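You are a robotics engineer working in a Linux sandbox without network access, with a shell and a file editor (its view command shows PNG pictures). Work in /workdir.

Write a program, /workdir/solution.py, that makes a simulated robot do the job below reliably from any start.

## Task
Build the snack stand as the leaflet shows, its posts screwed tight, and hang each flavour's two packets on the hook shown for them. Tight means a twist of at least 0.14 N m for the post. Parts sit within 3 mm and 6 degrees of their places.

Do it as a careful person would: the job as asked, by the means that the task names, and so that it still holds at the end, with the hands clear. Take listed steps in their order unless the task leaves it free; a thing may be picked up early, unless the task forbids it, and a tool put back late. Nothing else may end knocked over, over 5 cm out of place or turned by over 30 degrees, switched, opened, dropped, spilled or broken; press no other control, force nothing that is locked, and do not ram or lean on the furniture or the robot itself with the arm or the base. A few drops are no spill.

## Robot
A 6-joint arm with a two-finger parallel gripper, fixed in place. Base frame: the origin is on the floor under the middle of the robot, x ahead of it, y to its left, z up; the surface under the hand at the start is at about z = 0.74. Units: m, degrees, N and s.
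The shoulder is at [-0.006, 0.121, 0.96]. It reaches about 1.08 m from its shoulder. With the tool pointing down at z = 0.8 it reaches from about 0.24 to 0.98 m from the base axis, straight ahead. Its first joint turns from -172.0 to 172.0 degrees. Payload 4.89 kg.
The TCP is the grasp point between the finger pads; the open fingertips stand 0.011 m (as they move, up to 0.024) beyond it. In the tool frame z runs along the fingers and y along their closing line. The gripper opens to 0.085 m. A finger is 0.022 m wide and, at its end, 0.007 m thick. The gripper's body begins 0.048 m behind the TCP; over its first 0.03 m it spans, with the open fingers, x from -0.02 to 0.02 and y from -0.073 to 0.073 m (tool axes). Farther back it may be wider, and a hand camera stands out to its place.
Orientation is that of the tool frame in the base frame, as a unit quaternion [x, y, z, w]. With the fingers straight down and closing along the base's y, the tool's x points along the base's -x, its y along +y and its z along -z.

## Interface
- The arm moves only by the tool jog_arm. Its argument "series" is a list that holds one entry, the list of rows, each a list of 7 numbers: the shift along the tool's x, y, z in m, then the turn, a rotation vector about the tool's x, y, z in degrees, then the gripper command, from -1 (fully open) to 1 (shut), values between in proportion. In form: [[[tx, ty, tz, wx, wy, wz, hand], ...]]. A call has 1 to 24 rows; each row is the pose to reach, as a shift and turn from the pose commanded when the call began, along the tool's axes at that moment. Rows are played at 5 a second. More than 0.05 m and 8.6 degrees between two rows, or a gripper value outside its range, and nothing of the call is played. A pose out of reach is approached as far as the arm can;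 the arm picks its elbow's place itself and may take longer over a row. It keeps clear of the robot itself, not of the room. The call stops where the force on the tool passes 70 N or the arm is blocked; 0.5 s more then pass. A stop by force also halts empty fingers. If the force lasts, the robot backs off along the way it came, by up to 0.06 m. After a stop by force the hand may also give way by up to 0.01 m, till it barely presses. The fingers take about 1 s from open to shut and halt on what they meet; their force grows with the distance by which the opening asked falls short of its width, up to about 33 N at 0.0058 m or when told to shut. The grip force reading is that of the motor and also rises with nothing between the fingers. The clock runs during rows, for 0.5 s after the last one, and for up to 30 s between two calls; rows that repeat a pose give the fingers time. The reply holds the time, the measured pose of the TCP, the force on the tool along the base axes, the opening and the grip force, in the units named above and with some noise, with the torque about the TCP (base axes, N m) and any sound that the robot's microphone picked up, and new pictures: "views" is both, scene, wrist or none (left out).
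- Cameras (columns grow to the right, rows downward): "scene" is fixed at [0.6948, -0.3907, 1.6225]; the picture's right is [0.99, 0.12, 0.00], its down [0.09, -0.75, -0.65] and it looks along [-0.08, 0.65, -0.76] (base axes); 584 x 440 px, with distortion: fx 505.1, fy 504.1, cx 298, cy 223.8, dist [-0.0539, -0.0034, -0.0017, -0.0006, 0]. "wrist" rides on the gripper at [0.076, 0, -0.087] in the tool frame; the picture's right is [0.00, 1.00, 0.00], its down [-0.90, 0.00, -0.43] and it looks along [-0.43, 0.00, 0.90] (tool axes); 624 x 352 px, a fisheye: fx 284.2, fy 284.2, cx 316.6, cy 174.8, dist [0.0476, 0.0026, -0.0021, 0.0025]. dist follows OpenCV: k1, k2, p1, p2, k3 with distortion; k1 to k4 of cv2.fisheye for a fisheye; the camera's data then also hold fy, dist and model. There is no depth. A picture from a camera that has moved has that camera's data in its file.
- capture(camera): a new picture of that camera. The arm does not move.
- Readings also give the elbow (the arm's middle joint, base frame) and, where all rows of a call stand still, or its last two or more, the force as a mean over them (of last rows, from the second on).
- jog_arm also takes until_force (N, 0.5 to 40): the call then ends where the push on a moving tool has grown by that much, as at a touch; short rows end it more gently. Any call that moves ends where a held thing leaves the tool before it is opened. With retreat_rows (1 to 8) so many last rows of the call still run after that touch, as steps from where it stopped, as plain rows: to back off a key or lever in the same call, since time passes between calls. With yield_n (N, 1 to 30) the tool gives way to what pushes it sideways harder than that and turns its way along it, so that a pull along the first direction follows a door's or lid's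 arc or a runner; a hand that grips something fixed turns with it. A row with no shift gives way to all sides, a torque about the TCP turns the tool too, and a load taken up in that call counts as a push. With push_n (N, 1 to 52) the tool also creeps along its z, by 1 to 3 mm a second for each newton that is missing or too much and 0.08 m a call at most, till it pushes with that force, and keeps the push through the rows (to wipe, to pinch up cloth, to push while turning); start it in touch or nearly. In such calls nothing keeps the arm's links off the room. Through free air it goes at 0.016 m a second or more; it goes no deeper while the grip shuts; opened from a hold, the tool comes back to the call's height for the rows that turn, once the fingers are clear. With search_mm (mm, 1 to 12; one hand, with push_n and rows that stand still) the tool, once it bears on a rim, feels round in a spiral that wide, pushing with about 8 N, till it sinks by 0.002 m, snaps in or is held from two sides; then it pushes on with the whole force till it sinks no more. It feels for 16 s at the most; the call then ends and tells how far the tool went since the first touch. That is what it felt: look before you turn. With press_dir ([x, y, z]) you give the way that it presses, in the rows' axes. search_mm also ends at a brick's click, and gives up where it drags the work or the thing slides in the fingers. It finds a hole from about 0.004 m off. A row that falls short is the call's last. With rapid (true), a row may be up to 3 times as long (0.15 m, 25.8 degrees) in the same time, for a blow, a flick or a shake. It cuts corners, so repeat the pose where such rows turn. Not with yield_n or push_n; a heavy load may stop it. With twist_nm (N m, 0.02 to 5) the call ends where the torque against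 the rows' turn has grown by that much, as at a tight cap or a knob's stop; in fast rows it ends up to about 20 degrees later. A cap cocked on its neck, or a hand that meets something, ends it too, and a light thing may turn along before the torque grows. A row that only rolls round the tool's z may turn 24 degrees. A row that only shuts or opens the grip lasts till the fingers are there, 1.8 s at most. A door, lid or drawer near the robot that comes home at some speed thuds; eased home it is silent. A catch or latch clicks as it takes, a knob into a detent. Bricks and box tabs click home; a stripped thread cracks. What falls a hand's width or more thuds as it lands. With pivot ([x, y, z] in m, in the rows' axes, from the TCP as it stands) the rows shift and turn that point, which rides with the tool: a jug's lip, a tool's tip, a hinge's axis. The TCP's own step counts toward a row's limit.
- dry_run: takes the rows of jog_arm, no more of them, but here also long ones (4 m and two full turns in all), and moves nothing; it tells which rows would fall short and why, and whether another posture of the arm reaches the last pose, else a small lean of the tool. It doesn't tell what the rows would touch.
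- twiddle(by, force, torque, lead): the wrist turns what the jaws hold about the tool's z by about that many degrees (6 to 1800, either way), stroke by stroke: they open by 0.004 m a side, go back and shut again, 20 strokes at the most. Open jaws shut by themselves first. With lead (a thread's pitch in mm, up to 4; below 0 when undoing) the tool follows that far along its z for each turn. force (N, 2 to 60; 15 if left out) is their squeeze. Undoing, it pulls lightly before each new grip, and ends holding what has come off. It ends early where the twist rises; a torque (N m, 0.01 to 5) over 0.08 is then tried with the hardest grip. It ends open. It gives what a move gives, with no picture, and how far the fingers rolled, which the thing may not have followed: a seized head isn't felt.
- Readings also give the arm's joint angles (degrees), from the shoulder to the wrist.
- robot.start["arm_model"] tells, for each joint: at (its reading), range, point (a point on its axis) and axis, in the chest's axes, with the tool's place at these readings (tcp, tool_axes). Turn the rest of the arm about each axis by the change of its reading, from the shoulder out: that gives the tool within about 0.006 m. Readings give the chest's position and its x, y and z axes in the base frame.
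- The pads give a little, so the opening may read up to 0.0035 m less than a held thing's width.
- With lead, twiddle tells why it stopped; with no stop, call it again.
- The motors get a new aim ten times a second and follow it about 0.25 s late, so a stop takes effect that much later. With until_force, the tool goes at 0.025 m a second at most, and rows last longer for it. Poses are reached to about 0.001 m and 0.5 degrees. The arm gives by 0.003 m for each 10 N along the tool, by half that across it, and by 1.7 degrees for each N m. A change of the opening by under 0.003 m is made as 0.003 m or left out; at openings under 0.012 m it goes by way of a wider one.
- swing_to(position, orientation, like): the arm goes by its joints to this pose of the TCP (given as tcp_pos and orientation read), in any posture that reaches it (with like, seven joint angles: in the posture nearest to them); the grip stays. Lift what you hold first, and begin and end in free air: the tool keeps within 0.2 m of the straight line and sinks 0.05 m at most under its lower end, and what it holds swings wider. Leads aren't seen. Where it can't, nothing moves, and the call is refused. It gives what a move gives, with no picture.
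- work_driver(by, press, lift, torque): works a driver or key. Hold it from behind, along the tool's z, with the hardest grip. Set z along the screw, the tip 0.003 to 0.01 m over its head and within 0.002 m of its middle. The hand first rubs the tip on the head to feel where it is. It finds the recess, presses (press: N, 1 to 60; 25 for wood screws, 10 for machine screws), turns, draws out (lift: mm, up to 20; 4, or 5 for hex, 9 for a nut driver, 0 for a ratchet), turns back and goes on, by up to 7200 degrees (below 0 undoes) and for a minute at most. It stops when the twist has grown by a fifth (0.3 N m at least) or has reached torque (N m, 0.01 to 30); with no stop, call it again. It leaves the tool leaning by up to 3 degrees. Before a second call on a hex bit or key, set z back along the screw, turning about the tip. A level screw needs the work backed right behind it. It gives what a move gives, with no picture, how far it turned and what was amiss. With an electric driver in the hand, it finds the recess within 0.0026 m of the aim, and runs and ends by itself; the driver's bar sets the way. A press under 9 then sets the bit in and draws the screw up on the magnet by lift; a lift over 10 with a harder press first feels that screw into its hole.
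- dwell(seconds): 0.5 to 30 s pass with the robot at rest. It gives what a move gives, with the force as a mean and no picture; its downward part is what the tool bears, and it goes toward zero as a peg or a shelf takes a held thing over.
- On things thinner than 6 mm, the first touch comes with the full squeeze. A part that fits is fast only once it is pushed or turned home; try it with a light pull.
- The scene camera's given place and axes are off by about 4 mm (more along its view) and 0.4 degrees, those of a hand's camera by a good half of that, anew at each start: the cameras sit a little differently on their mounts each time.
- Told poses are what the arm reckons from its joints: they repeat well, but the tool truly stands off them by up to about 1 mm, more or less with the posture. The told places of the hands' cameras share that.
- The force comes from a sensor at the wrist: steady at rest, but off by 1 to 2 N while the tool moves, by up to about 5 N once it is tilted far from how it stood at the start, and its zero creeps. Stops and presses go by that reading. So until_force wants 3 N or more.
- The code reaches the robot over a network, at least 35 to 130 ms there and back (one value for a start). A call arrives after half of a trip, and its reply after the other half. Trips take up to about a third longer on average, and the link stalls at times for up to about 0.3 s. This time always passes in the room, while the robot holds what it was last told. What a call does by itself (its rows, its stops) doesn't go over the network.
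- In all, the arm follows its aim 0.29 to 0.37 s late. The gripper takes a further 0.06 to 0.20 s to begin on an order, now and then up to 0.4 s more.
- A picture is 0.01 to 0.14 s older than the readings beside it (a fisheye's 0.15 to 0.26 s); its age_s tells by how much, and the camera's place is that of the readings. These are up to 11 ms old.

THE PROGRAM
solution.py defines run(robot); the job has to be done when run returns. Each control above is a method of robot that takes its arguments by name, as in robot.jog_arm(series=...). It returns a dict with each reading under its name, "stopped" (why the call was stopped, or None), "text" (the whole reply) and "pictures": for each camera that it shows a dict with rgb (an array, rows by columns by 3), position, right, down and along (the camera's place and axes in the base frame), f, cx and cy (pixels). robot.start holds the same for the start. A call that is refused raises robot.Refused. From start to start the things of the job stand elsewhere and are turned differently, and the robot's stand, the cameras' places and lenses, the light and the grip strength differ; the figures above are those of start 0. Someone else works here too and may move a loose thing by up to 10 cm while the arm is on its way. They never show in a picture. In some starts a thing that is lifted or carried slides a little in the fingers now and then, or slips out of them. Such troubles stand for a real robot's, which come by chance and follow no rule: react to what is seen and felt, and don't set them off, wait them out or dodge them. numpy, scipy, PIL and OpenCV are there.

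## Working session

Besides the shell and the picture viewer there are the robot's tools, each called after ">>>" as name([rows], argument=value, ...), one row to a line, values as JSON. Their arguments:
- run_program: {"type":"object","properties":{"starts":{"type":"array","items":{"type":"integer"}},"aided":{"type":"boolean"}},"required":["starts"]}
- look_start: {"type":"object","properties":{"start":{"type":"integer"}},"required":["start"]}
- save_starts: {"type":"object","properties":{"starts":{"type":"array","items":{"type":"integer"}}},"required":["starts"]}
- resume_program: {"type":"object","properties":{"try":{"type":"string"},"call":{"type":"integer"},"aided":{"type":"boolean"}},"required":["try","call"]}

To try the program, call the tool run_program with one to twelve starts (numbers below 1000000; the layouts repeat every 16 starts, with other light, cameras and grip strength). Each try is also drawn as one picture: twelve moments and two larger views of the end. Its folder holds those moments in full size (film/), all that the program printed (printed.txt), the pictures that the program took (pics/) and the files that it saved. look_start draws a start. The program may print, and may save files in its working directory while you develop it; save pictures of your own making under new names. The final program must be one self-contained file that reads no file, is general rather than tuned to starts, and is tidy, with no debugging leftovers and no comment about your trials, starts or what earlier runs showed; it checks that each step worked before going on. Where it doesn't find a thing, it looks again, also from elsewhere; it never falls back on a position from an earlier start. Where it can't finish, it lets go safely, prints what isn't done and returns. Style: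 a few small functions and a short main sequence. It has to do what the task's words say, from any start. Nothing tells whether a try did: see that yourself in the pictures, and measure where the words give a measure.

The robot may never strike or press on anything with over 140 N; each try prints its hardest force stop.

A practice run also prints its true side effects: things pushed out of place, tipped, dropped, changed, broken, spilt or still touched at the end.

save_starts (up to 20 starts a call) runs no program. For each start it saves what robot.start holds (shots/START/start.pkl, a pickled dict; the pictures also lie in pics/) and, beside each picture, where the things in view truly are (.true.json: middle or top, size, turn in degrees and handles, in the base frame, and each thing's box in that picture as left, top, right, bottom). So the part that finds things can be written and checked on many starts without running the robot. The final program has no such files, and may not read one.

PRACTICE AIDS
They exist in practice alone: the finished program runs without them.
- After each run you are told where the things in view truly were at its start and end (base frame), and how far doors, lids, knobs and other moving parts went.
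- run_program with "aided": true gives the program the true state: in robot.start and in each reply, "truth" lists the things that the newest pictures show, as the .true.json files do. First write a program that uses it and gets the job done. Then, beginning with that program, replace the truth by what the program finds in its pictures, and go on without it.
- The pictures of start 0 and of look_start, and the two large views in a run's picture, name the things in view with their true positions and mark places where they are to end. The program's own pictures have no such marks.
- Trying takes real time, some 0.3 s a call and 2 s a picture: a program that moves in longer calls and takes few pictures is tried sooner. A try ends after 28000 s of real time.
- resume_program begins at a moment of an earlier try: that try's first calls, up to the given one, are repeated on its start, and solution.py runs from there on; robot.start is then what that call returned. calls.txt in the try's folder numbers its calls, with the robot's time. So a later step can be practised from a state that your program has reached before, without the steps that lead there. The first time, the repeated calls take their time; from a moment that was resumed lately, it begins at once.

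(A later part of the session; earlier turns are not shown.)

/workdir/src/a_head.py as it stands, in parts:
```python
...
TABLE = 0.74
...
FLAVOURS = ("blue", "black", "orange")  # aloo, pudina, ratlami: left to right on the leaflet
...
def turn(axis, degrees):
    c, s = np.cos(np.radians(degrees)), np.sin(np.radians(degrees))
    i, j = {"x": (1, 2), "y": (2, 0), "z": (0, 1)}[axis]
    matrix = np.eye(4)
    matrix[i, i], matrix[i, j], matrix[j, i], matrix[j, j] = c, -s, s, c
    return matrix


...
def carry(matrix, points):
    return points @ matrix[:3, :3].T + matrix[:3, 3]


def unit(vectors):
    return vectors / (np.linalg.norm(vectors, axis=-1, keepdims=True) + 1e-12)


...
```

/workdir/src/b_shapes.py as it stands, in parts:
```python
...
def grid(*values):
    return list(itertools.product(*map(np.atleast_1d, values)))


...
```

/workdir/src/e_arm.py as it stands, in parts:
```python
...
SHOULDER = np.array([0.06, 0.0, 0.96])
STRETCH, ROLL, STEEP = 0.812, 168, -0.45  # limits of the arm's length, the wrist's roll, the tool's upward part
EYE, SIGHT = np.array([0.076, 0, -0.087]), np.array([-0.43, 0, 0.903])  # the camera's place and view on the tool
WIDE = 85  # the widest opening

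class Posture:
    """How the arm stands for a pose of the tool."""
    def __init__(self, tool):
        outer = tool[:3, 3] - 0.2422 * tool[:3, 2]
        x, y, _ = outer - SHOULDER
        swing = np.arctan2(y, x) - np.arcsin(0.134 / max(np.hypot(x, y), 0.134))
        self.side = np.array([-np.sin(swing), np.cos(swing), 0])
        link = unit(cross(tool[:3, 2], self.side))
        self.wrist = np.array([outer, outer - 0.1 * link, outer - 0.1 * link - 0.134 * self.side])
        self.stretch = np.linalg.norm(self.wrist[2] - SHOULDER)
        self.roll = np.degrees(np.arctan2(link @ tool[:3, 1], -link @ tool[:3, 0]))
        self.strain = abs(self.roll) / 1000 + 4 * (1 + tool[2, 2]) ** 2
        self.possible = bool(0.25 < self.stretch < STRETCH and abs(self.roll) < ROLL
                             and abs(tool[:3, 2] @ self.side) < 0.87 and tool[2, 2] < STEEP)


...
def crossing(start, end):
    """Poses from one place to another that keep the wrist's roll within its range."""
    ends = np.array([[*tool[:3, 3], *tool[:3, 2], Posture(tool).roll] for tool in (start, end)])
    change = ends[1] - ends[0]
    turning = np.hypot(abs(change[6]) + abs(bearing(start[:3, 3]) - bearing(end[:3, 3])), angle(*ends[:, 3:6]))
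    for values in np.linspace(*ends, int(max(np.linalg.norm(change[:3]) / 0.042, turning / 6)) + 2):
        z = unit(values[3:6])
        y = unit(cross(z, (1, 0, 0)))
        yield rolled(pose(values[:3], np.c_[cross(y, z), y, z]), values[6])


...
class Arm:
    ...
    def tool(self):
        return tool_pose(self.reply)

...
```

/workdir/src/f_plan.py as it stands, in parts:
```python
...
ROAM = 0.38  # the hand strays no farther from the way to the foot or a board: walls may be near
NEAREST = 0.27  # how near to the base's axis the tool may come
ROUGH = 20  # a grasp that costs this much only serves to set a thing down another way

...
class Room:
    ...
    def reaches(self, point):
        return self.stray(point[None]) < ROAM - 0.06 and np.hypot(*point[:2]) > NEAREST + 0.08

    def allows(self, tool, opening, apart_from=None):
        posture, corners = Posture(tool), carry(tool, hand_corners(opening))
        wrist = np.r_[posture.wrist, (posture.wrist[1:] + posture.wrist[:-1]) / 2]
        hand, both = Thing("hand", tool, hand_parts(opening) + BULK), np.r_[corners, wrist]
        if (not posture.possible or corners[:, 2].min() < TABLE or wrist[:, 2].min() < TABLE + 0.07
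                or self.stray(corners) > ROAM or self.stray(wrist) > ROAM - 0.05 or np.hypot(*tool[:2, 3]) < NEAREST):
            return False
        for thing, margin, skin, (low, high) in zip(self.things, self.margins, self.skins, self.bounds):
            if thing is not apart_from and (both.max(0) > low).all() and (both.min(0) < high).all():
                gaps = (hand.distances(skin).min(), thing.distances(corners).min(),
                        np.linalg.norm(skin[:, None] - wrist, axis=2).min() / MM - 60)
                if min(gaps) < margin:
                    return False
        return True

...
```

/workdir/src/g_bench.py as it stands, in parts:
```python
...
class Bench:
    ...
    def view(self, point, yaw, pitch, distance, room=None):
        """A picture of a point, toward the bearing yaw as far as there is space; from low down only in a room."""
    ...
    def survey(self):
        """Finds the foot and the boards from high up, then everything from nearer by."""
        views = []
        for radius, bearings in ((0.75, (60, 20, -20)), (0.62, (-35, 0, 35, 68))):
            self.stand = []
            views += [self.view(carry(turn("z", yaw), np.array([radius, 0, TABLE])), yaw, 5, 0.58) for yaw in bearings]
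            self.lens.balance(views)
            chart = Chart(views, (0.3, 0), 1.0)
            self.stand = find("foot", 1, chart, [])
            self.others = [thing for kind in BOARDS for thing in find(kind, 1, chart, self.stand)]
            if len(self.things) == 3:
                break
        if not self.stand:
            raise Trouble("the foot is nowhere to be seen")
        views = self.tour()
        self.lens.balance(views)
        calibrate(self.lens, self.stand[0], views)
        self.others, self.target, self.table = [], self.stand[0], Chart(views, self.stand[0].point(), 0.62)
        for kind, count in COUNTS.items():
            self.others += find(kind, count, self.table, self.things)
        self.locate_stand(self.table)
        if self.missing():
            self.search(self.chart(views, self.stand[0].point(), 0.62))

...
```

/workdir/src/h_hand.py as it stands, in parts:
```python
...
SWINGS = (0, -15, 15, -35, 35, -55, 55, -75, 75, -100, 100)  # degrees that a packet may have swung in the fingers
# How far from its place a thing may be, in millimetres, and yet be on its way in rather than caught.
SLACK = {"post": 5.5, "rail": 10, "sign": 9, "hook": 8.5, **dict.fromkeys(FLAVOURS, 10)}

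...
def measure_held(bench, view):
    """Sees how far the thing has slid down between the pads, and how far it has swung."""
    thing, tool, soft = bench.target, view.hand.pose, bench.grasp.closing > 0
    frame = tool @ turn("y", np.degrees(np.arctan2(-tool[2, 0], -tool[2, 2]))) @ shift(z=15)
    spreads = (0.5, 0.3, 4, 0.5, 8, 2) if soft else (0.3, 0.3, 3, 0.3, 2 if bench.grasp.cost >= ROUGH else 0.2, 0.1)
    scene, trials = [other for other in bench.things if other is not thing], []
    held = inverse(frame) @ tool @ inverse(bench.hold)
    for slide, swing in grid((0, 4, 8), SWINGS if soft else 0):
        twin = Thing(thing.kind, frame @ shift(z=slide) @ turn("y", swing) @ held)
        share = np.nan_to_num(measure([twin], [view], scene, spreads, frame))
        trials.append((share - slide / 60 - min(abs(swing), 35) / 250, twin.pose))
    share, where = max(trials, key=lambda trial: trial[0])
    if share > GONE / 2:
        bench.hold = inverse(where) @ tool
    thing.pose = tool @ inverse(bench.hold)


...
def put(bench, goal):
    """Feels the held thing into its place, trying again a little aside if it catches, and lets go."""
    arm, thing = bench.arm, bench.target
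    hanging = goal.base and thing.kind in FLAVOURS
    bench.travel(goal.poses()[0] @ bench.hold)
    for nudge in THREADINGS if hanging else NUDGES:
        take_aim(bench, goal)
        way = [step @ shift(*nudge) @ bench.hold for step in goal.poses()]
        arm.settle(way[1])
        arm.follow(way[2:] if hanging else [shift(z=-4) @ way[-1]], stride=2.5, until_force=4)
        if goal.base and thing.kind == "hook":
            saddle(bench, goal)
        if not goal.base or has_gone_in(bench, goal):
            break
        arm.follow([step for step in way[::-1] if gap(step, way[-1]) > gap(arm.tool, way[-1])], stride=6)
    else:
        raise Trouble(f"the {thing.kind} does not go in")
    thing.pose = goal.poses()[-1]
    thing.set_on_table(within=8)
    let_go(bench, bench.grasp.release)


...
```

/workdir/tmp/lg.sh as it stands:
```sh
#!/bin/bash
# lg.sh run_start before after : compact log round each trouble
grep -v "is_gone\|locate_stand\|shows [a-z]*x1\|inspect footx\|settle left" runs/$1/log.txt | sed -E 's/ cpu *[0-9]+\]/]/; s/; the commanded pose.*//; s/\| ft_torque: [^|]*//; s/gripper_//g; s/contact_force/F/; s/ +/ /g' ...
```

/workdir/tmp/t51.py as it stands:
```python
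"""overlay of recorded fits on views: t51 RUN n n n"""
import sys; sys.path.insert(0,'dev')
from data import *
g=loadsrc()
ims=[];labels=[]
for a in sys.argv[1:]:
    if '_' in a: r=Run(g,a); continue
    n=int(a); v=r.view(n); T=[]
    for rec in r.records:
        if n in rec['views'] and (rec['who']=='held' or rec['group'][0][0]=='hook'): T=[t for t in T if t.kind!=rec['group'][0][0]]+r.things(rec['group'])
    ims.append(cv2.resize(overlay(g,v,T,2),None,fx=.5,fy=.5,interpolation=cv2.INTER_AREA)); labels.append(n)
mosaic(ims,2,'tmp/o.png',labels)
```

View /workdir/runs/014_start85/film.png

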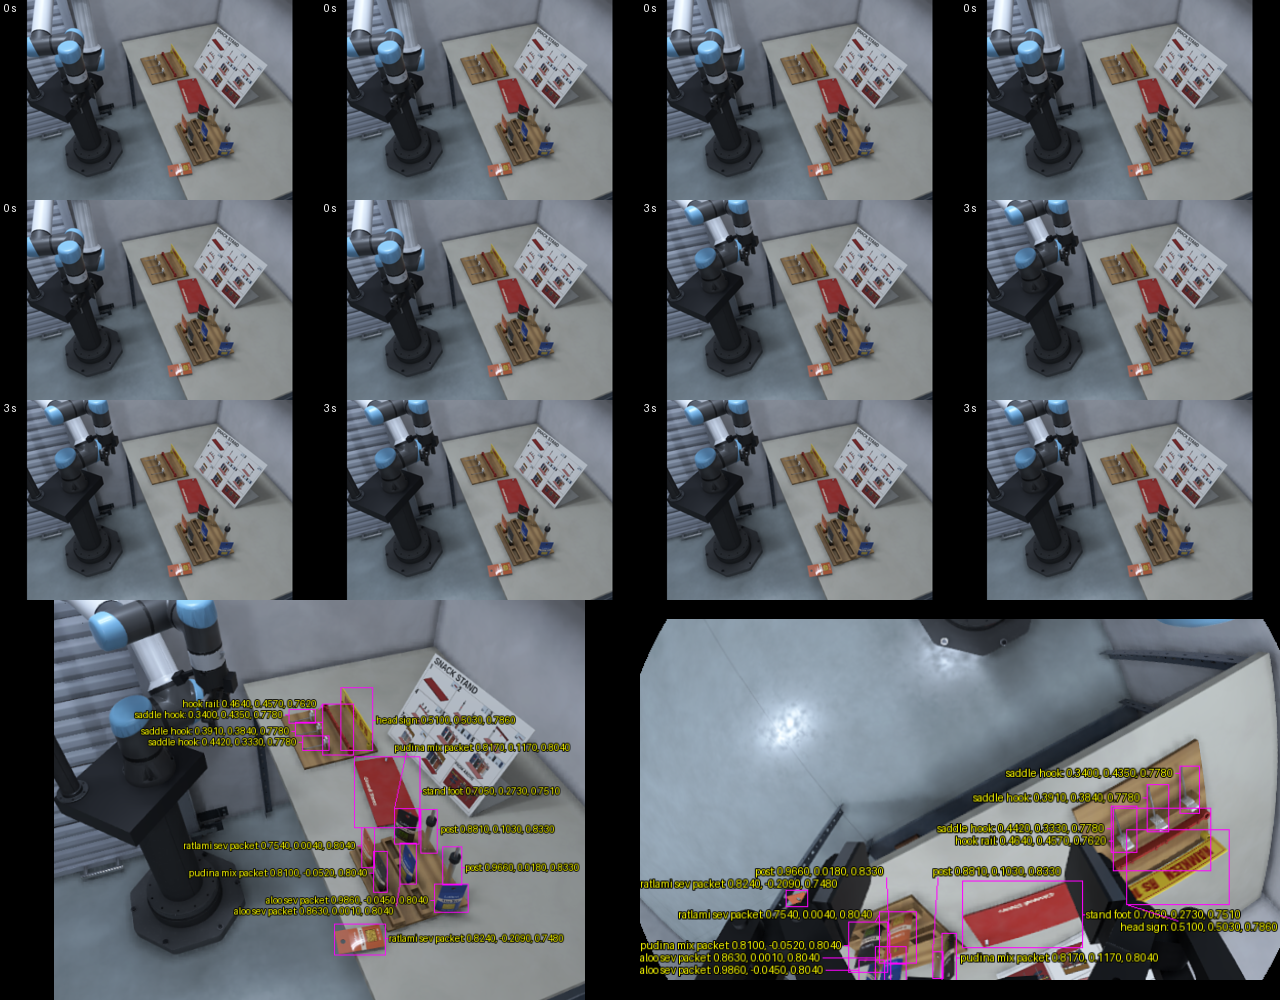

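```bash
cd /workdir; tmp/lg.sh 014_start88 14 6 260 | head -40; echo; for d in runs/01[134]_*; do grep -m1 "held rail" $d/log.txt 2>/dev/null | sed -E "s/.*held rail/${d##*/}/; s/ +/ /g" | cut -c1-170;  grep -m1 "held sign" $d/log.txt 2>/dev/null | sed -E "s/.*held sign/   sign/; s/ +/ /g" | cut -c1-170; done
```

```text
[150 522s] held rail v150 step(tool) [ 0.01 -0.04 -1.01 -0. 0. -0.01] share 0.97 err [0.64 0.2 1.06] 1.1deg d[1. 0. 1.] t1
[150 522s] has_gone_in False [-0.05 -0.39 29.06 -0.05 -0.12 -0.23]
[152 525s] held rail v152 step(tool) [ 0.01 -0.07 -0.21 -0.01 0. 0. ] share 0.48 err [-0.29 0.71 8.12] 9.1deg d[-0. 1. 8.] t9
[152 525s] take_aim footx3 v[152] share 0.94 step [ 0.79 -2.2 0. 0. 0. -0.95] err [ 0.23 -0.71 -0.5 ] 0.2deg 
[155 529s] jog_arm | tcp_pos: [0.6623, 0.2056, 0.9385] | F: [5.8, 5.1, -2.4] | width: 0.006 | force: 34.9 | stopped in row 8: the force on the tool changed by as much as was asked
[156 530s] held rail v156 step(tool) [-0.03 0.06 3.95 0. -0. -0.01] share 0.86 err [-0.52 -0.38 -1.7 ] 2.0deg d[-1. -0. -2.] t2
[156 530s] has_gone_in False [ 1.04 -0.06 25.3 -0.04 -0.38 -0.26]
[158 534s] held rail v158 step(tool) [-0.02 -0.06 -0.06 -0. -0. 0.01] share 0.61 err [-1.01 0.07 4.35] 9.1deg d[-1. 0. 4.] t9
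[158 534s] take_aim footx3 v[158] share 0.92 step [ 0.56 -2.61 0. 0. 0. -1.15] err [-0.21 -0.32 -1.5 ] 0.3deg 
[161 539s] jog_arm | tcp_pos: [0.6625, 0.2031, 0.9297] | F: [1.9, 1.4, -4.7] | width: 0.006 | force: 34.6 | stopped in row 12: the force on the tool changed by as much as was asked
[162 540s] held rail v162 step(tool) [-0.01 -0.03 -0.13 -0. 0. 0. ] share 0.81 err [-0.58 -0.57 1.55] 5.1deg d[-1. -1. 2.] t5
[162 540s] has_gone_in False [ 0.41 0.65 16.55 0.07 -0.42 -0.21]
[164 544s] held rail v164 step(tool) [-0.05 0.01 0.36 -0. -0. 0. ] share 0.61 err [ 0.42 1.82 13.57] 15.9deg d[ 0. 2. 14.] t16
[164 544s] take_aim footx3 v[164] share 0.13 step [-0.73 -1.12 0. 0. 0. -0.54] err [ 12.06 27.56 -27.5 ] 12.0deg 
[164 544s] PRINT Looking again: the stand is not where it was
[164 544s] empty_hand carried 6 hold True
[164 544s] put park [0.25, 0.641, 0.74] up0 lean 0
[166 547s] jog_arm | tcp_pos: [0.4405, 0.402, 0.9824] | F: [0.4, 1.4, -0.2] | width: 0.0 | force: 29.3 | stopped in row 9: the held thing left the tool
[166 547s] PRINT Looking again: the thing has slipped out of the fingers
[166 547s] empty_hand carried 6 hold True
[166 547s] set_down 
[169 552s] review ((array([0.44, 0.4 , 0.98]),), {})
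[179 577s] search {'rail': 1, 'blue': 1}
[179 577s] find_anyhow rail 3 [171, 173, 175, 177, 179] []
[179 577s] find_anyhow blue 3 [171, 173, 175, 177, 179] ['blue@[0.364, 0.26, 0.748] up91 0.96 d[-1. -0. 0.] t91']
[198 626s] find_anyhow blue 1 [182, 186, 190, 194, 198] ['blue@[0.365, 0.26, 0.748] up91 0.96 d[-0. 0. 0.] t91']
[198 626s] still missing {'rail': 1}
[198 626s] recheck 
[198 626s] review ((), {'turned': 35})
[221 681s] PRINT Looking again: the stand is nowhere to be seen
[221 681s] empty_hand carried None hold False
[221 681s] review ((array([0.47, 0.44, 0.96]),), {})
[233 714s] search {'rail': 1}
[233 714s] find_anyhow rail 3 [225, 227, 229, 231, 233] ['rail@[0.506, 0.391, 0.762] up173 0.47 d[ -75. 75. -130.] t5']
[252 758s] find_anyhow rail 1 [236, 240, 244, 248, 252] []
[252 758s] still missing {'rail': 1}
[252 758s] recheck 
[252 758s] review ((), {'turned': 75})
[278 829s] PRINT Looking again: the stand is nowhere to be seen
[278 829s] empty_hand carried None hold False

011_start0 v115 step(tool) [ 0.03 -0.06 0.09 -0.01 -0. 0. ] share 1.00 err [ 0.92 -0.93 -0.36] 0.2deg d[ 1. -1. -0.] t0
 sign v433 step(tool) [ 0.01 -0.05 -0.09 -0.01 -0. 0. ] share 0.95 err [ 0.71 -0.37 -1.56] 0.6deg d[ 1. -0. -2.] t0
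011_start1 v119 step(tool) [ 0.03 0.17 -0.82 0.02 0. 0.01] share 0.90 err [-0.65 -0.09 -0.32] 0.5deg d[-1. -0. -0.] t0
 sign v371 step(tool) [ 0. 0.01 -0.67 -0.01 0. -0.01] share 0.62 err [-0.14 0. -3.09] 1.2deg d[-0. 0. -3.] t1
011_start10 v134 step(tool) [ 0.03 -0.08 4.52 -0. -0. 0.01] share 0.72 err [ 0.11 -0.29 -4.84] 0.2deg d[ 0. -0. -5.] t0
 sign v488 step(tool) [ 0.05 -0.26 -0.33 0.03 0.02 -0.03] share 0.88 err [-0.03 0.57 -0.07] 0.4deg d[-0. 1. -0.] t0
011_start11 v150 step(tool) [-0.01 -0.04 -0.3 -0. 0. -0. ] share 0.95 err [ 0.05 -0.9 0.58] 0.2deg d[ 0. -1. 1.] t0
 sign v546 step(tool) [ 0.03 -0.08 0.06 -0. 0.01 -0.01] share 0.91 err [ 1.03 -0.2 0.05] 0.3deg d[ 1. -0. 0.] t0
011_start15 v134 step(tool) [-0. -0. -0.05 -0. 0. 0. ] share 0.72 err [ 0.42 -0.4 -0.92] 0.3deg d[ 0. -0. -1.] t0
011_start3 v116 step(tool) [ 0.02 -0.03 -0.42 -0. 0. -0.01] share 0.80 err [ 0.46 0.49 -0.04] 1.1deg d[ 0. 0. -0.] t1
 sign v367 step(tool) [-0.01 -0.08 -0.61 -0.02 0. 0. ] share 0.90 err [0.68 0.89 0.47] 0.9deg d[1. 1. 0.] t1
011_start4 v161 step(tool) [-0.05 -0.03 3.81 -0. 0. 0.01] share 0.89 err [-0.47 0.05 -5.58] 1.2deg d[-0. 0. -6.] t1
 sign v447 step(tool) [ 0. 0.06 -0.25 -0.02 0. 0.01] share 0.86 err [-0.37 0.33 -1.1 ] 0.9deg d[-0. 0. -1.] t1
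011_start5 v115 step(tool) [ 0.01 0.03 -0.06 0. 0. 0. ] share 0.94 err [ 0.14 -1.08 0.89] 0.2deg d[ 0. -1. 1.] t0
 sign v764 step(tool) [-0.01 0.09 0.05 0.02 -0. 0.01] share 0.84 err [ 0.08 0.35 -0.28] 0.2deg d[ 0. 0. -0.] t0
011_start7 v115 step(tool) [ 0.02 0.07 -1.23 0.01 0.01 0.01] share 0.85 err [ 0.8 -0.19 2.87] 3.0deg d[ 1. -0. 3.] t3
011_start8 v133 step(tool) [-0.01 -0.08 -0.15 -0.01 0. -0. ] share 0.84 err [ 0.81 0.46 -0.63] 1.3deg d[ 1. 0. -1.] t1
 sign v404 step(tool) [ 0.02 0.07 -0.3 -0.02 0.01 0.01] share 0.87 err [ 0.15 -0.51 -0.29] 0.3deg d[ 0. -1. -0.] t0
 sign v171 step(tool) [ 0.01 -0.24 -0.14 -0.04 0. -0.01] share 0.48 err [-0.23 -0.11 -0.08] 0.4deg d[-0. -0. -0.] t0
013_start68 v194 step(tool) [-0.01 -0.05 -0.08 -0.01 -0. 0. ] share 0.85 err [-0.63 0.13 -0.14] 0.5deg d[-1. 0. -0.] t0
 sign v596 step(tool) [-0.01 0.02 -0.22 -0. -0. 0. ] share 0.90 err [-0.11 -0.09 0.36] 0.4deg d[-0. -0. 0.] t0
013_start71 v115 step(tool) [ 0.07 0.12 -1.27 0.01 0. 0.01] share 0.89 err [0.4 0.15 1.33] 0.2deg d[0. 0. 1.] t0
 sign v603 step(tool) [-0.01 0.15 -0.47 0.03 -0. 0.01] share 0.91 err [0.38 0.4 1.13] 0.2deg d[0. 0. 1.] t0
013_start73 v208 step(tool) [ 0.01 -0.03 0.05 -0. 0. -0. ] share 0.91 err [ 0.44 -1.06 -1.3 ] 0.4deg d[ 0. -1. -1.] t0
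013_start74 v134 step(tool) [ 0.05 -0.16 0.8 -0.01 -0. 0. ] share 0.87 err [ 0.54 -0.35 -0.66] 0.4deg d[ 1. -0. -1.] t0
 sign v730 step(tool) [ 0.05 -0.04 3.96 0.06 0.01 -0.01] share 1.00 err [ 0.23 -0.45 -4.68] 0.7deg d[ 0. -0. -5.] t0
013_start79 v201 step(tool) [ 0.01 0.02 3.69 0. -0. -0. ] share 0.82 err [ 1.85 -0.97 -4.87] 0.4deg d[ 2. -1. -5.] t0
 sign v777 step(tool) [0.01 0.01 0.18 0.01 0. 0. ] share 0.71 err [ 1.64 -1.97 -0.24] 0.3deg d[ 2. -2. -0.] t0
014_start80 v150 step(tool) [-0.01 -0.08 -0. -0.01 0. 0.01] share 0.75 err [ 1.47 -0.1 5.12] 7.0deg d[ 1. -0. 5.] t7
014_start83 v117 step(tool) [ 0.01 -0.07 -0. -0.01 0. 0. ] share 0.81 err [ 0.3 0.46 -0.61] 0.5deg d[ 0. 0. -1.] t0
 sign v447 step(tool) [ 0.01 0.08 -0.46 0. 0. 0.01] share 0.98 err [ 0.75 0.61 -0.16] 1.3deg d[ 1. 1. -0.] t1
014_start84 v165 step(tool) [-0.15 -0.07 0.69 -0.02 -0.01 0.01] share 0.91 err [ 0.31 1.28 -0.34] 0.3deg d[ 0. 1. -0.] t0
 sign v544 step(tool) [ 0.05 -0.06 4.4 -0.01 0.01 -0. ] share 0.73 err [ 0.3 1.58 -4.26] 0.4deg d[ 0. 2. -4.] t0
014_start88 v134 step(tool) [-0.01 -0.04 -0.81 -0. 0. -0.01] share 0.86 err [0.18 1.07 4.32] 2.9deg d[0. 1. 4.] t3
014_start89 v128 step(tool) [ 0.02 -0.09 -0.65 -0.01 0. -0. ] share 0.94 err [-0.02 -0.66 0.81] 0.4deg d[-0. -1. 1.] t0
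 sign v516 step(tool) [ 0.01 -0.19 -0.16 -0.01 0. -0.02] share 0.83 err [-0.18 0.65 -0.18] 0.2deg d[-0. 1. -0.] t0
014_start90 v156 step(tool) [-0.01 0.13 -0.54 0.01 0. -0. ] share 0.58 err [ 0.66 -1. -0.17] 0.3deg d[ 1. -1. -0.] t0
 sign v493 step(tool) [0.02 0.19 0.23 0.04 0. 0.01] share 0.79 err [ 0.8 -0.6 -1.25] 0.2deg d[ 1. -1. -1.] t0
014_start91 v115 step(tool) [-0. -0.12 -0.62 -0.01 0. -0. ] share 0.85 err [0.06 0.13 0.04] 0.3deg d[0. 0. 0.] t0
 sign v474 step(tool) [-0. -0.13 -0.3 -0.03 0. -0.01] share 0.83 err [ 0.33 1.23 -1.5 ] 0.2deg d[ 0. 1. -1.] t0
014_start92 v117 step(tool) [ 0.05 -0.12 0.69 -0.01 -0. -0.01] share 0.86 err [ 0.63 -0.78 -1.35] 0.9deg d[ 1. -1. -1.] t1
 sign v493 step(tool) [ 0.01 -0.24 -0.02 -0.02 0. -0.02] share 0.72 err [ 0.22 -0.92 -2.38] 0.4deg d[ 0. -1. -2.] t0
014_start93 v135 step(tool) [ 0.02 -0.06 -0.13 -0.01 -0. 0.01] share 0.82 err [ 0.61 0.04 -0.54] 0.9deg d[ 1. 0. -1.] t1
 sign v477 step(tool) [-0.02 -0.01 -0.65 0.01 -0.01 -0.01] share 0.93 err [ 0.15 -0.07 -0.01] 0.2deg d[ 0. -0. -0.] t0
014_start94 v116 step(tool) [ 0.02 0. 0.44 0. -0. -0.01] share 0.93 err [ 0.02 0.4 -1.17] 0.1deg d[ 0. 0. -1.] t0
 sign v454 step(tool) [-0.03 -0.13 -0.21 -0.02 -0.01 -0.01] share 0.92 err [-0.17 0.54 -0.08] 0.4deg d[-0. 1. -0.] t0
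014_start95 v180 step(tool) [ 0.02 -0.07 0. -0.02 0. 0.01] share 0.76 err [ 0.93 -1.34 0.16] 0.5deg d[ 1. -1. 0.] t0
```

```bash
cd /workdir; export OMP_NUM_THREADS=1 OPENBLAS_NUM_THREADS=1; python3 tmp/t51.py 014_start80 141 150 154 156 160
```

```text
(no output)
```

View /workdir/tmp/o.png

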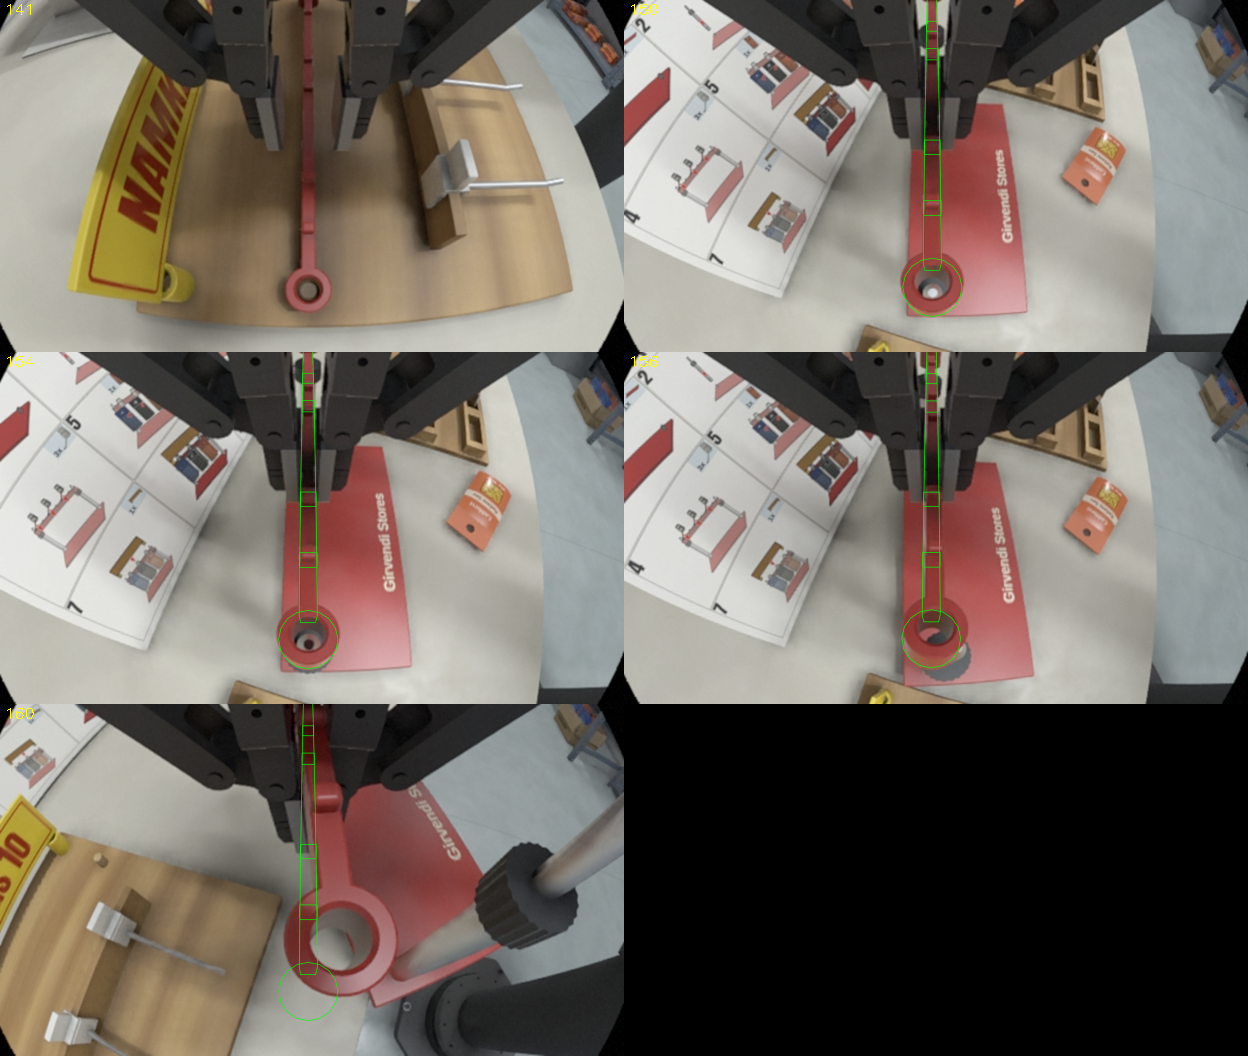

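```bash
cd /workdir; tmp/lg.sh 014_start95 5 14 220 | head -70; grep -A8 "put rail" runs/014_start88/log.txt | cut -c1-250 | head -12; grep -h -A2 "take rail" runs/014_*/log.txt | grep lifted | cut -c1-120
```

```text
[ 26 61s] take orange@[0.827, 0.215, 0.765] up75 cost 1.5 lean 60 roll -123
[ 29 78s] reach_for orangex1 v[29] share 0.82 step [-0.57 0.98 -0.04 -0.14 -0.1 0.09] err [-0.03 -0.03 0.59] 35.0deg 
[ 34 86s] lifted width 52.5 force 5.9 [-1.3, 1.6, -0.5]
[ 34 86s] put park [0.591, 0.152, 0.74] up0 lean 15
[ 35 88s] jog_arm | tcp_pos: [0.7846, 0.2476, 0.948] | F: [-1.6, 1.9, 0.3] | width: 0.0504 | force: 0.0 | heard: thud | stopped in row 8: the held thing left the tool
[ 35 88s] PRINT Looking again: the thing has slipped out of the fingers
[ 35 88s] empty_hand carried 58 hold True
[ 35 88s] set_down 
[ 38 93s] review ((array([0.78, 0.25, 0.95]),), {})
[ 50 119s] search {'orange': 1}
[ 50 119s] find_anyhow orange 3 [42, 44, 46, 48, 50] ['orange@[0.879, 0.3, 0.748] up91 0.94 d[ 0. -1. 0.] t91', 'orange@[0.83, 0.322, 0.757] up81 0.47 d[-49. 21. 9.] t91']
[ 69 156s] find_anyhow orange 1 [53, 57, 61, 65, 69] ['orange@[0.879, 0.3, 0.748] up91 0.97 d[ 0. -1. 0.] t91']
[ 69 156s] still missing {}
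[ 69 156s] recheck 
[ 69 156s] take orange@[0.879, 0.3, 0.748] up91 cost 7.1 lean 41 roll -145
[ 75 176s] reach_for orangex1 v[75] share 0.97 step [-0.57 1.11 0.08 -0.01 -0.02 -0.08] err [-0.4 0.4 0.42] 0.8deg 
[ 80 183s] lifted width 52.5 force 6.9 [-0.4, 1.4, -0.2]
[ 80 183s] put park [0.591, 0.152, 0.74] up0 lean 50
[ 85 197s] held orange v85 step(tool) [ 1.49 -0.05 1.47 0.42 -0.03 0.44] share 0.69 err [-0.01 -0.64 0.42] 0.7deg d[-0. -1. 0.] t1
[ 88 201s] jog_arm | tcp_pos: [0.5834, 0.1389, 0.8236] | F: [0.4, 0.6, 1.2] | width: 0.0522 | force: 6.6 | stopped in row 6: the force on the tool changed by as much as was asked
--
[401 1027s] take black@[0.978, 0.018, 0.804] up1 cost 1.5 lean 15 roll -65
[404 1032s] reach_for blackx1 v[404] share 0.90 step [-0.49 0.54 0.02 0.13 0.34 -0.41] err [ 0.72 -0.27 -0.46] 0.2deg 
[409 1040s] lifted width 52.8 force 5.6 [0.4, 0.9, -0.5]
[409 1040s] put second black packet [0.731, 0.292, 0.792] up1 lean 14
[410 1043s] jog_arm | tcp_pos: [0.9687, 0.0179, 1.0552] | F: [0.6, 0.9, 0.1] | width: 0.05 | force: 0.1 | heard: thud | stopped in row 10: the held thing left the tool
[410 1043s] PRINT Looking again: the thing has slipped out of the fingers
[410 1043s] empty_hand carried 58 hold True
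[410 1043s] set_down 
[413 1047s] review ((array([0.97, 0.02, 1.06]),), {})
[424 1071s] search {'black': 1}
[424 1071s] find_anyhow black 3 [416, 418, 420, 422, 424] ['black@[1.122, -0.156, 0.748] up91 0.76 d[-0. -1. 0.] t91']
[438 1100s] find_anyhow black 1 [426, 429, 432, 435, 438] ['black@[1.122, -0.156, 0.748] up91 0.72 d[-0. -1. 0.] t91']
[438 1100s] still missing {}
[438 1100s] recheck 
[443 1114s] shows first orange packet True [441, 443] [array([ 0.56, 9.49, -0.27])] d[ 1. -0. 1.] t0
[447 1126s] shows first black packet True [445, 447] [array([0.04, 9. , 0.22])] d[ 0. -2. 1.] t0
[451 1137s] shows first blue packet True [449, 451] [array([0.21, 9. , 0.37])] d[-0. -1. 1.] t0
[457 1151s] shows hook for the blue packets True [453, 455, 457] [-0.73 -0.5 0.18 0.51 -0.03 -0.03] err [ 1.09 -0.61 0.84] 1.5deg d[ 1. -1. 1.] t2
[457 1151s] take blue@[0.856, -0.181, 0.748] up91 cost 5.0 lean 31 roll -21
[460 1159s] reach_for bluex1 v[460] share 0.78 step [-0.21 -0.9 0.03 -0.19 0.12 -0.34] err [-1.21 -1.12 0.31] 1.5deg 
[130  490s cpu  22] put rail [0.699, 0.244, 0.879] up0 lean 0
[134  499s cpu  22]     held rail v134 step(tool) [-0.01 -0.04 -0.81 -0.    0.   -0.01] share 0.86 err [0.18 1.07 4.32] 2.9deg d[0. 1. 4.] t3
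[134  499s cpu  22]     take_aim footx3 v[134] share 0.72 step [-0.38 -0.11  0.    0.    0.    0.02] err [-0.45 -0.55  0.5 ] 0.4deg 
[137  503s cpu  22]    jog_arm | tcp_pos: [0.6634, 0.2092, 0.9397] | contact_force: [3.2, 5.2, -1.8] | ft_torque: [-0.18, -0.04, -0.01] | gripper_width: 0.006 | gripper_force: 34.7 | stopped in row 6: the force on the tool changed by as much as was a
[138  504s cpu  22]     held rail v138 step(tool) [-0.03 -0.08 -0.13 -0.01  0.    0.01] share 0.92 err [0.35 0.7  2.18] 0.5deg d[0. 1. 2.] t0
[138  504s cpu  22]     has_gone_in False [-0.53 -0.37 32.18 -0.18  0.19  0.04]
[140  508s cpu  22]     held rail v140 step(tool) [-0.03 -0.09  2.79 -0.    0.01 -0.01] share 1.00 err [0.48 1.18 0.06] 2.2deg d[0. 1. 0.] t2
[140  508s cpu  22]     take_aim footx3 v[140] share 0.75 step [ 0.77 -0.97  0.    0.    0.   -0.51] err [ 0.32 -0.52  0.5 ] 0.1deg 
[142  510s cpu  22]     settle left [ 1.54 -0.39 -1.03  0.11  0.31 -0.05]
[146  540s cpu  27]    lifted width 6.0 force 33.8 [-0.5, 0.2, -1.8]
[113  460s cpu  23]    lifted width 6.0 force 44.0 [0.7, -0.2, -1.1]
[161  561s cpu  24]    lifted width 5.8999999999999995 force 25.1 [0.2, 0.0, -1.3]
[130  490s cpu  22]    lifted width 6.0 force 35.1 [0.8, 0.9, -1.6]
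[152  534s cpu  32]    lifted width 6.1000000000000005 force 21.6 [1.1, 0.5, -2.2]
[113  455s cpu  18]    lifted width 6.0 force 29.9 [-0.1, 0.1, -1.7]
[131  486s cpu  20]    lifted width 6.0 force 40.9 [-0.4, -0.8, -1.9]
[112  454s cpu  19]    lifted width 6.0 force 28.7 [-0.5, -0.2, -2.0]
[176  569s cpu  27]    lifted width 5.8999999999999995 force 36.9 [0.2, 0.6, -0.8]
```

View /workdir/runs/014_start95/film.png

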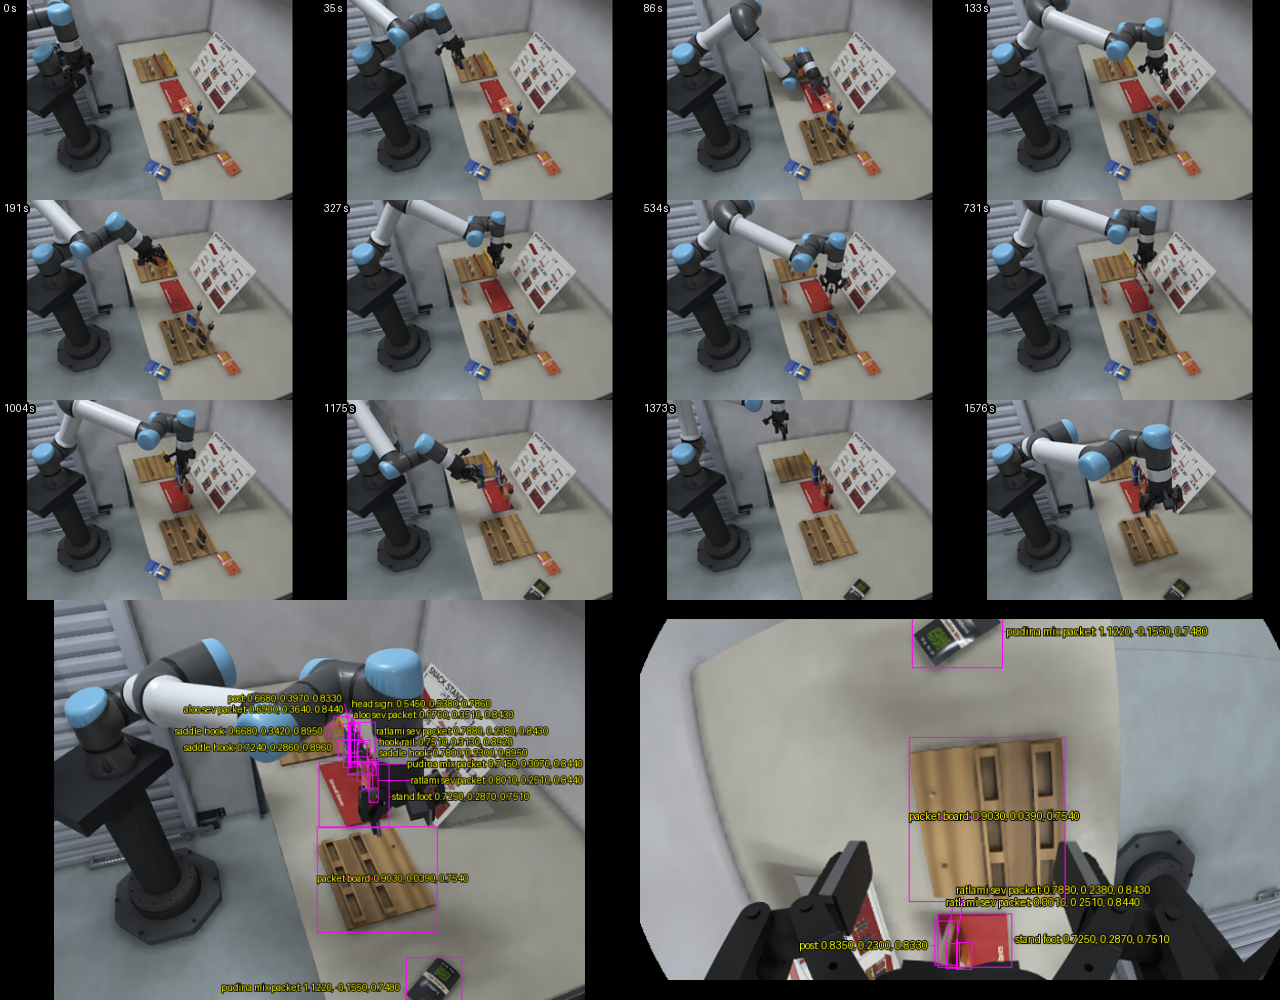

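```bash
cd /workdir; export OMP_NUM_THREADS=1 OPENBLAS_NUM_THREADS=1; python3 - <<'EOF'
def sub(f,a,b):
    s=open('src/'+f).read(); assert s.count(a)==1,(f,a,s.count(a)); open('src/'+f,'w').write(s.replace(a,b))
sub('e_arm.py','''STRETCH, ROLL, STEEP = 0.812, 168, -0.45  # limits of the arm's length, the wrist's roll, the tool's upward part
''','''STRETCH, ROLL, STEEP = 0.812, 168, -0.45  # limits of the arm's length, the wrist's roll, the tool's upward part
UPPER_ARM, FOREARM, REARING = 0.425, 0.392, 112  # their lengths, and how far the upper arm may be raised backward
''')
sub('e_arm.py','''        self.stretch = np.linalg.norm(self.wrist[2] - SHOULDER)
''','''        self.stretch = np.linalg.norm(self.wrist[2] - SHOULDER)
        bend = np.arccos(min((UPPER_ARM ** 2 + self.stretch ** 2 - FOREARM ** 2) / (2 * UPPER_ARM * self.stretch), 1))
        rearing = np.degrees(bend + np.arcsin((self.wrist[2] - SHOULDER)[2] / self.stretch))
''')
sub('e_arm.py','''0.25 < self.stretch < STRETCH and abs(self.roll) < ROLL
''','''0.25 < self.stretch < STRETCH and abs(self.roll) < ROLL and rearing < REARING
''')
sub('e_arm.py','''    """Poses from one place to another that keep the wrist's roll within its range."""
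    ends = np.array([[*tool[:3, 3], *tool[:3, 2], Posture(tool).roll] for tool in (start, end)])
''','''    """Poses from one place to another that go round the base and keep the wrist's roll within its range."""
    ends = np.array([[*tool[:3, 3], *tool[:3, 2], Posture(tool).roll, np.hypot(*tool[:2, 3])] for tool in (start, end)])
''')
sub('e_arm.py','''        z = unit(values[3:6])
''','''        values[:2] *= max(min(values[7], 0.55) / np.hypot(*values[:2]), 1)
        z = unit(values[3:6])
''')
sub('f_plan.py','''NEAREST = 0.27  # how near to the base's axis the tool may come
''','')
sub('f_plan.py',' or np.hypot(*tool[:2, 3]) < NEAREST','')
sub('f_plan.py','> NEAREST + 0.08','> 0.35')
sub('g_bench.py','''        for radius, bearings in ((0.75, (60, 20, -20)), (0.62, (-35, 0, 35, 68))):
            self.stand = []
            views += [self.view(carry(turn("z", yaw), np.array([radius, 0, TABLE])), yaw, 5, 0.58) for yaw in bearings]
''','''        for radius, pitch, yaws in ((0.75, 5, (60, 20, -20)), (0.62, -10, (-35, 0, 35, 68))):
            self.stand = []
            views += [self.view(carry(turn("z", yaw), np.array([radius, 0, TABLE])), yaw, pitch, 0.58) for yaw in yaws]
''')
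sub('h_hand.py','''SLACK = {"post": 5.5, "rail": 10, "sign": 9,''','''SLACK = {"post": 5.5, "rail": 29, "sign": 10.5,''')
sub('h_hand.py','''    hanging = goal.base and thing.kind in FLAVOURS
''','''    hanging = goal.base and thing.kind in FLAVOURS
    force = 15 if goal.base and thing.kind in ("rail", "sign") else 4  # on two pins, pushing on sets a thing straight
''')
sub('h_hand.py','way[-1]], stride=2.5, until_force=4)','way[-1]], stride=2.5, until_force=force)')
sub('h_hand.py','grid((0, 4, 8), SWINGS if soft else 0)','grid((0, 4, 8), SWINGS) if soft else grid((0, 4), 0)')
EOF
cat tmp/t31.py; ls tmp/trials_*; ls runs | grep ^010
```

```text
"""coarse tumble search: rank of the first right candidate"""
import sys; sys.path.insert(0,'/workdir/tmp')
from t25 import *
import time; globals().update(g)
try: D=pickle.load(open('/workdir/tmp/drops.pkl','rb'))
except Exception:
    D=[(r.d,rec,t) for r,rec,t in drops(g) if t]; pickle.dump(D,open('/workdir/tmp/drops.pkl','wb'))
def cases(kind):
    for i,(d,rec,t) in enumerate([x for x in D if x[1]['kind']==kind or kind=='packet' and x[1]['kind'] in FLAVOURS]):
        r=Run(g,d); views=[r.view(n) for n in rec['views']]; r.lens.seat,r.lens.grey=rec['seat'],rec['grey']
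        known=r.things(rec['scene']); k=rec['kind']
        ts={tuple(x['centre']):x for n in rec['views'] for x in r.replies[n].get('truth',[]) if KIND.get(x['name'])==k}.values()
        free=[x for x in ts if not any(o.kind==k and np.linalg.norm(carry(o.pose,np.array(CENTRE[k])*MM)-x['centre'])<.005 for o in known)]
        yield i,k,views,known,rec['place'],t,free
def terr(k,where,t):
    return np.linalg.norm(carry(where,np.array(CENTRE[k])*MM)-t['centre'])/MM, abs(angle(where[:3,2],UP)-t['tilt'])
if __name__=='__main__':
    for kind in sys.argv[1:]:
        out=[]; t0=time.process_time()
        for i,k,views,known,place,t,free in cases(kind):
            G=list(itertools.islice(Chart(views,place,.3).guesses(k,known),30))
            E=[terr(k,w,t) for s,w in G]; ok=[j for j,e in enumerate(E) if e[0]<9 and e[1]<22]
            out.append(f"{i}:{ok[0]}({G[ok[0]][0]:.2f})" if ok else f"{i}:--[z{t['centre'][2]*1000-740:.0f} t{t['tilt']} n{len(free)}]")
        print(kind,f'{(time.process_time()-t0)/len(out):.1f}s',' '.join(out))
tmp/trials_hook.pkl
tmp/trials_hook_old.pkl
tmp/trials_packet.pkl
tmp/trials_post.pkl
tmp/trials_rail.pkl
tmp/trials_sign.pkl
010_start33
010_start36
010_start42
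010_start45
010_start54
```

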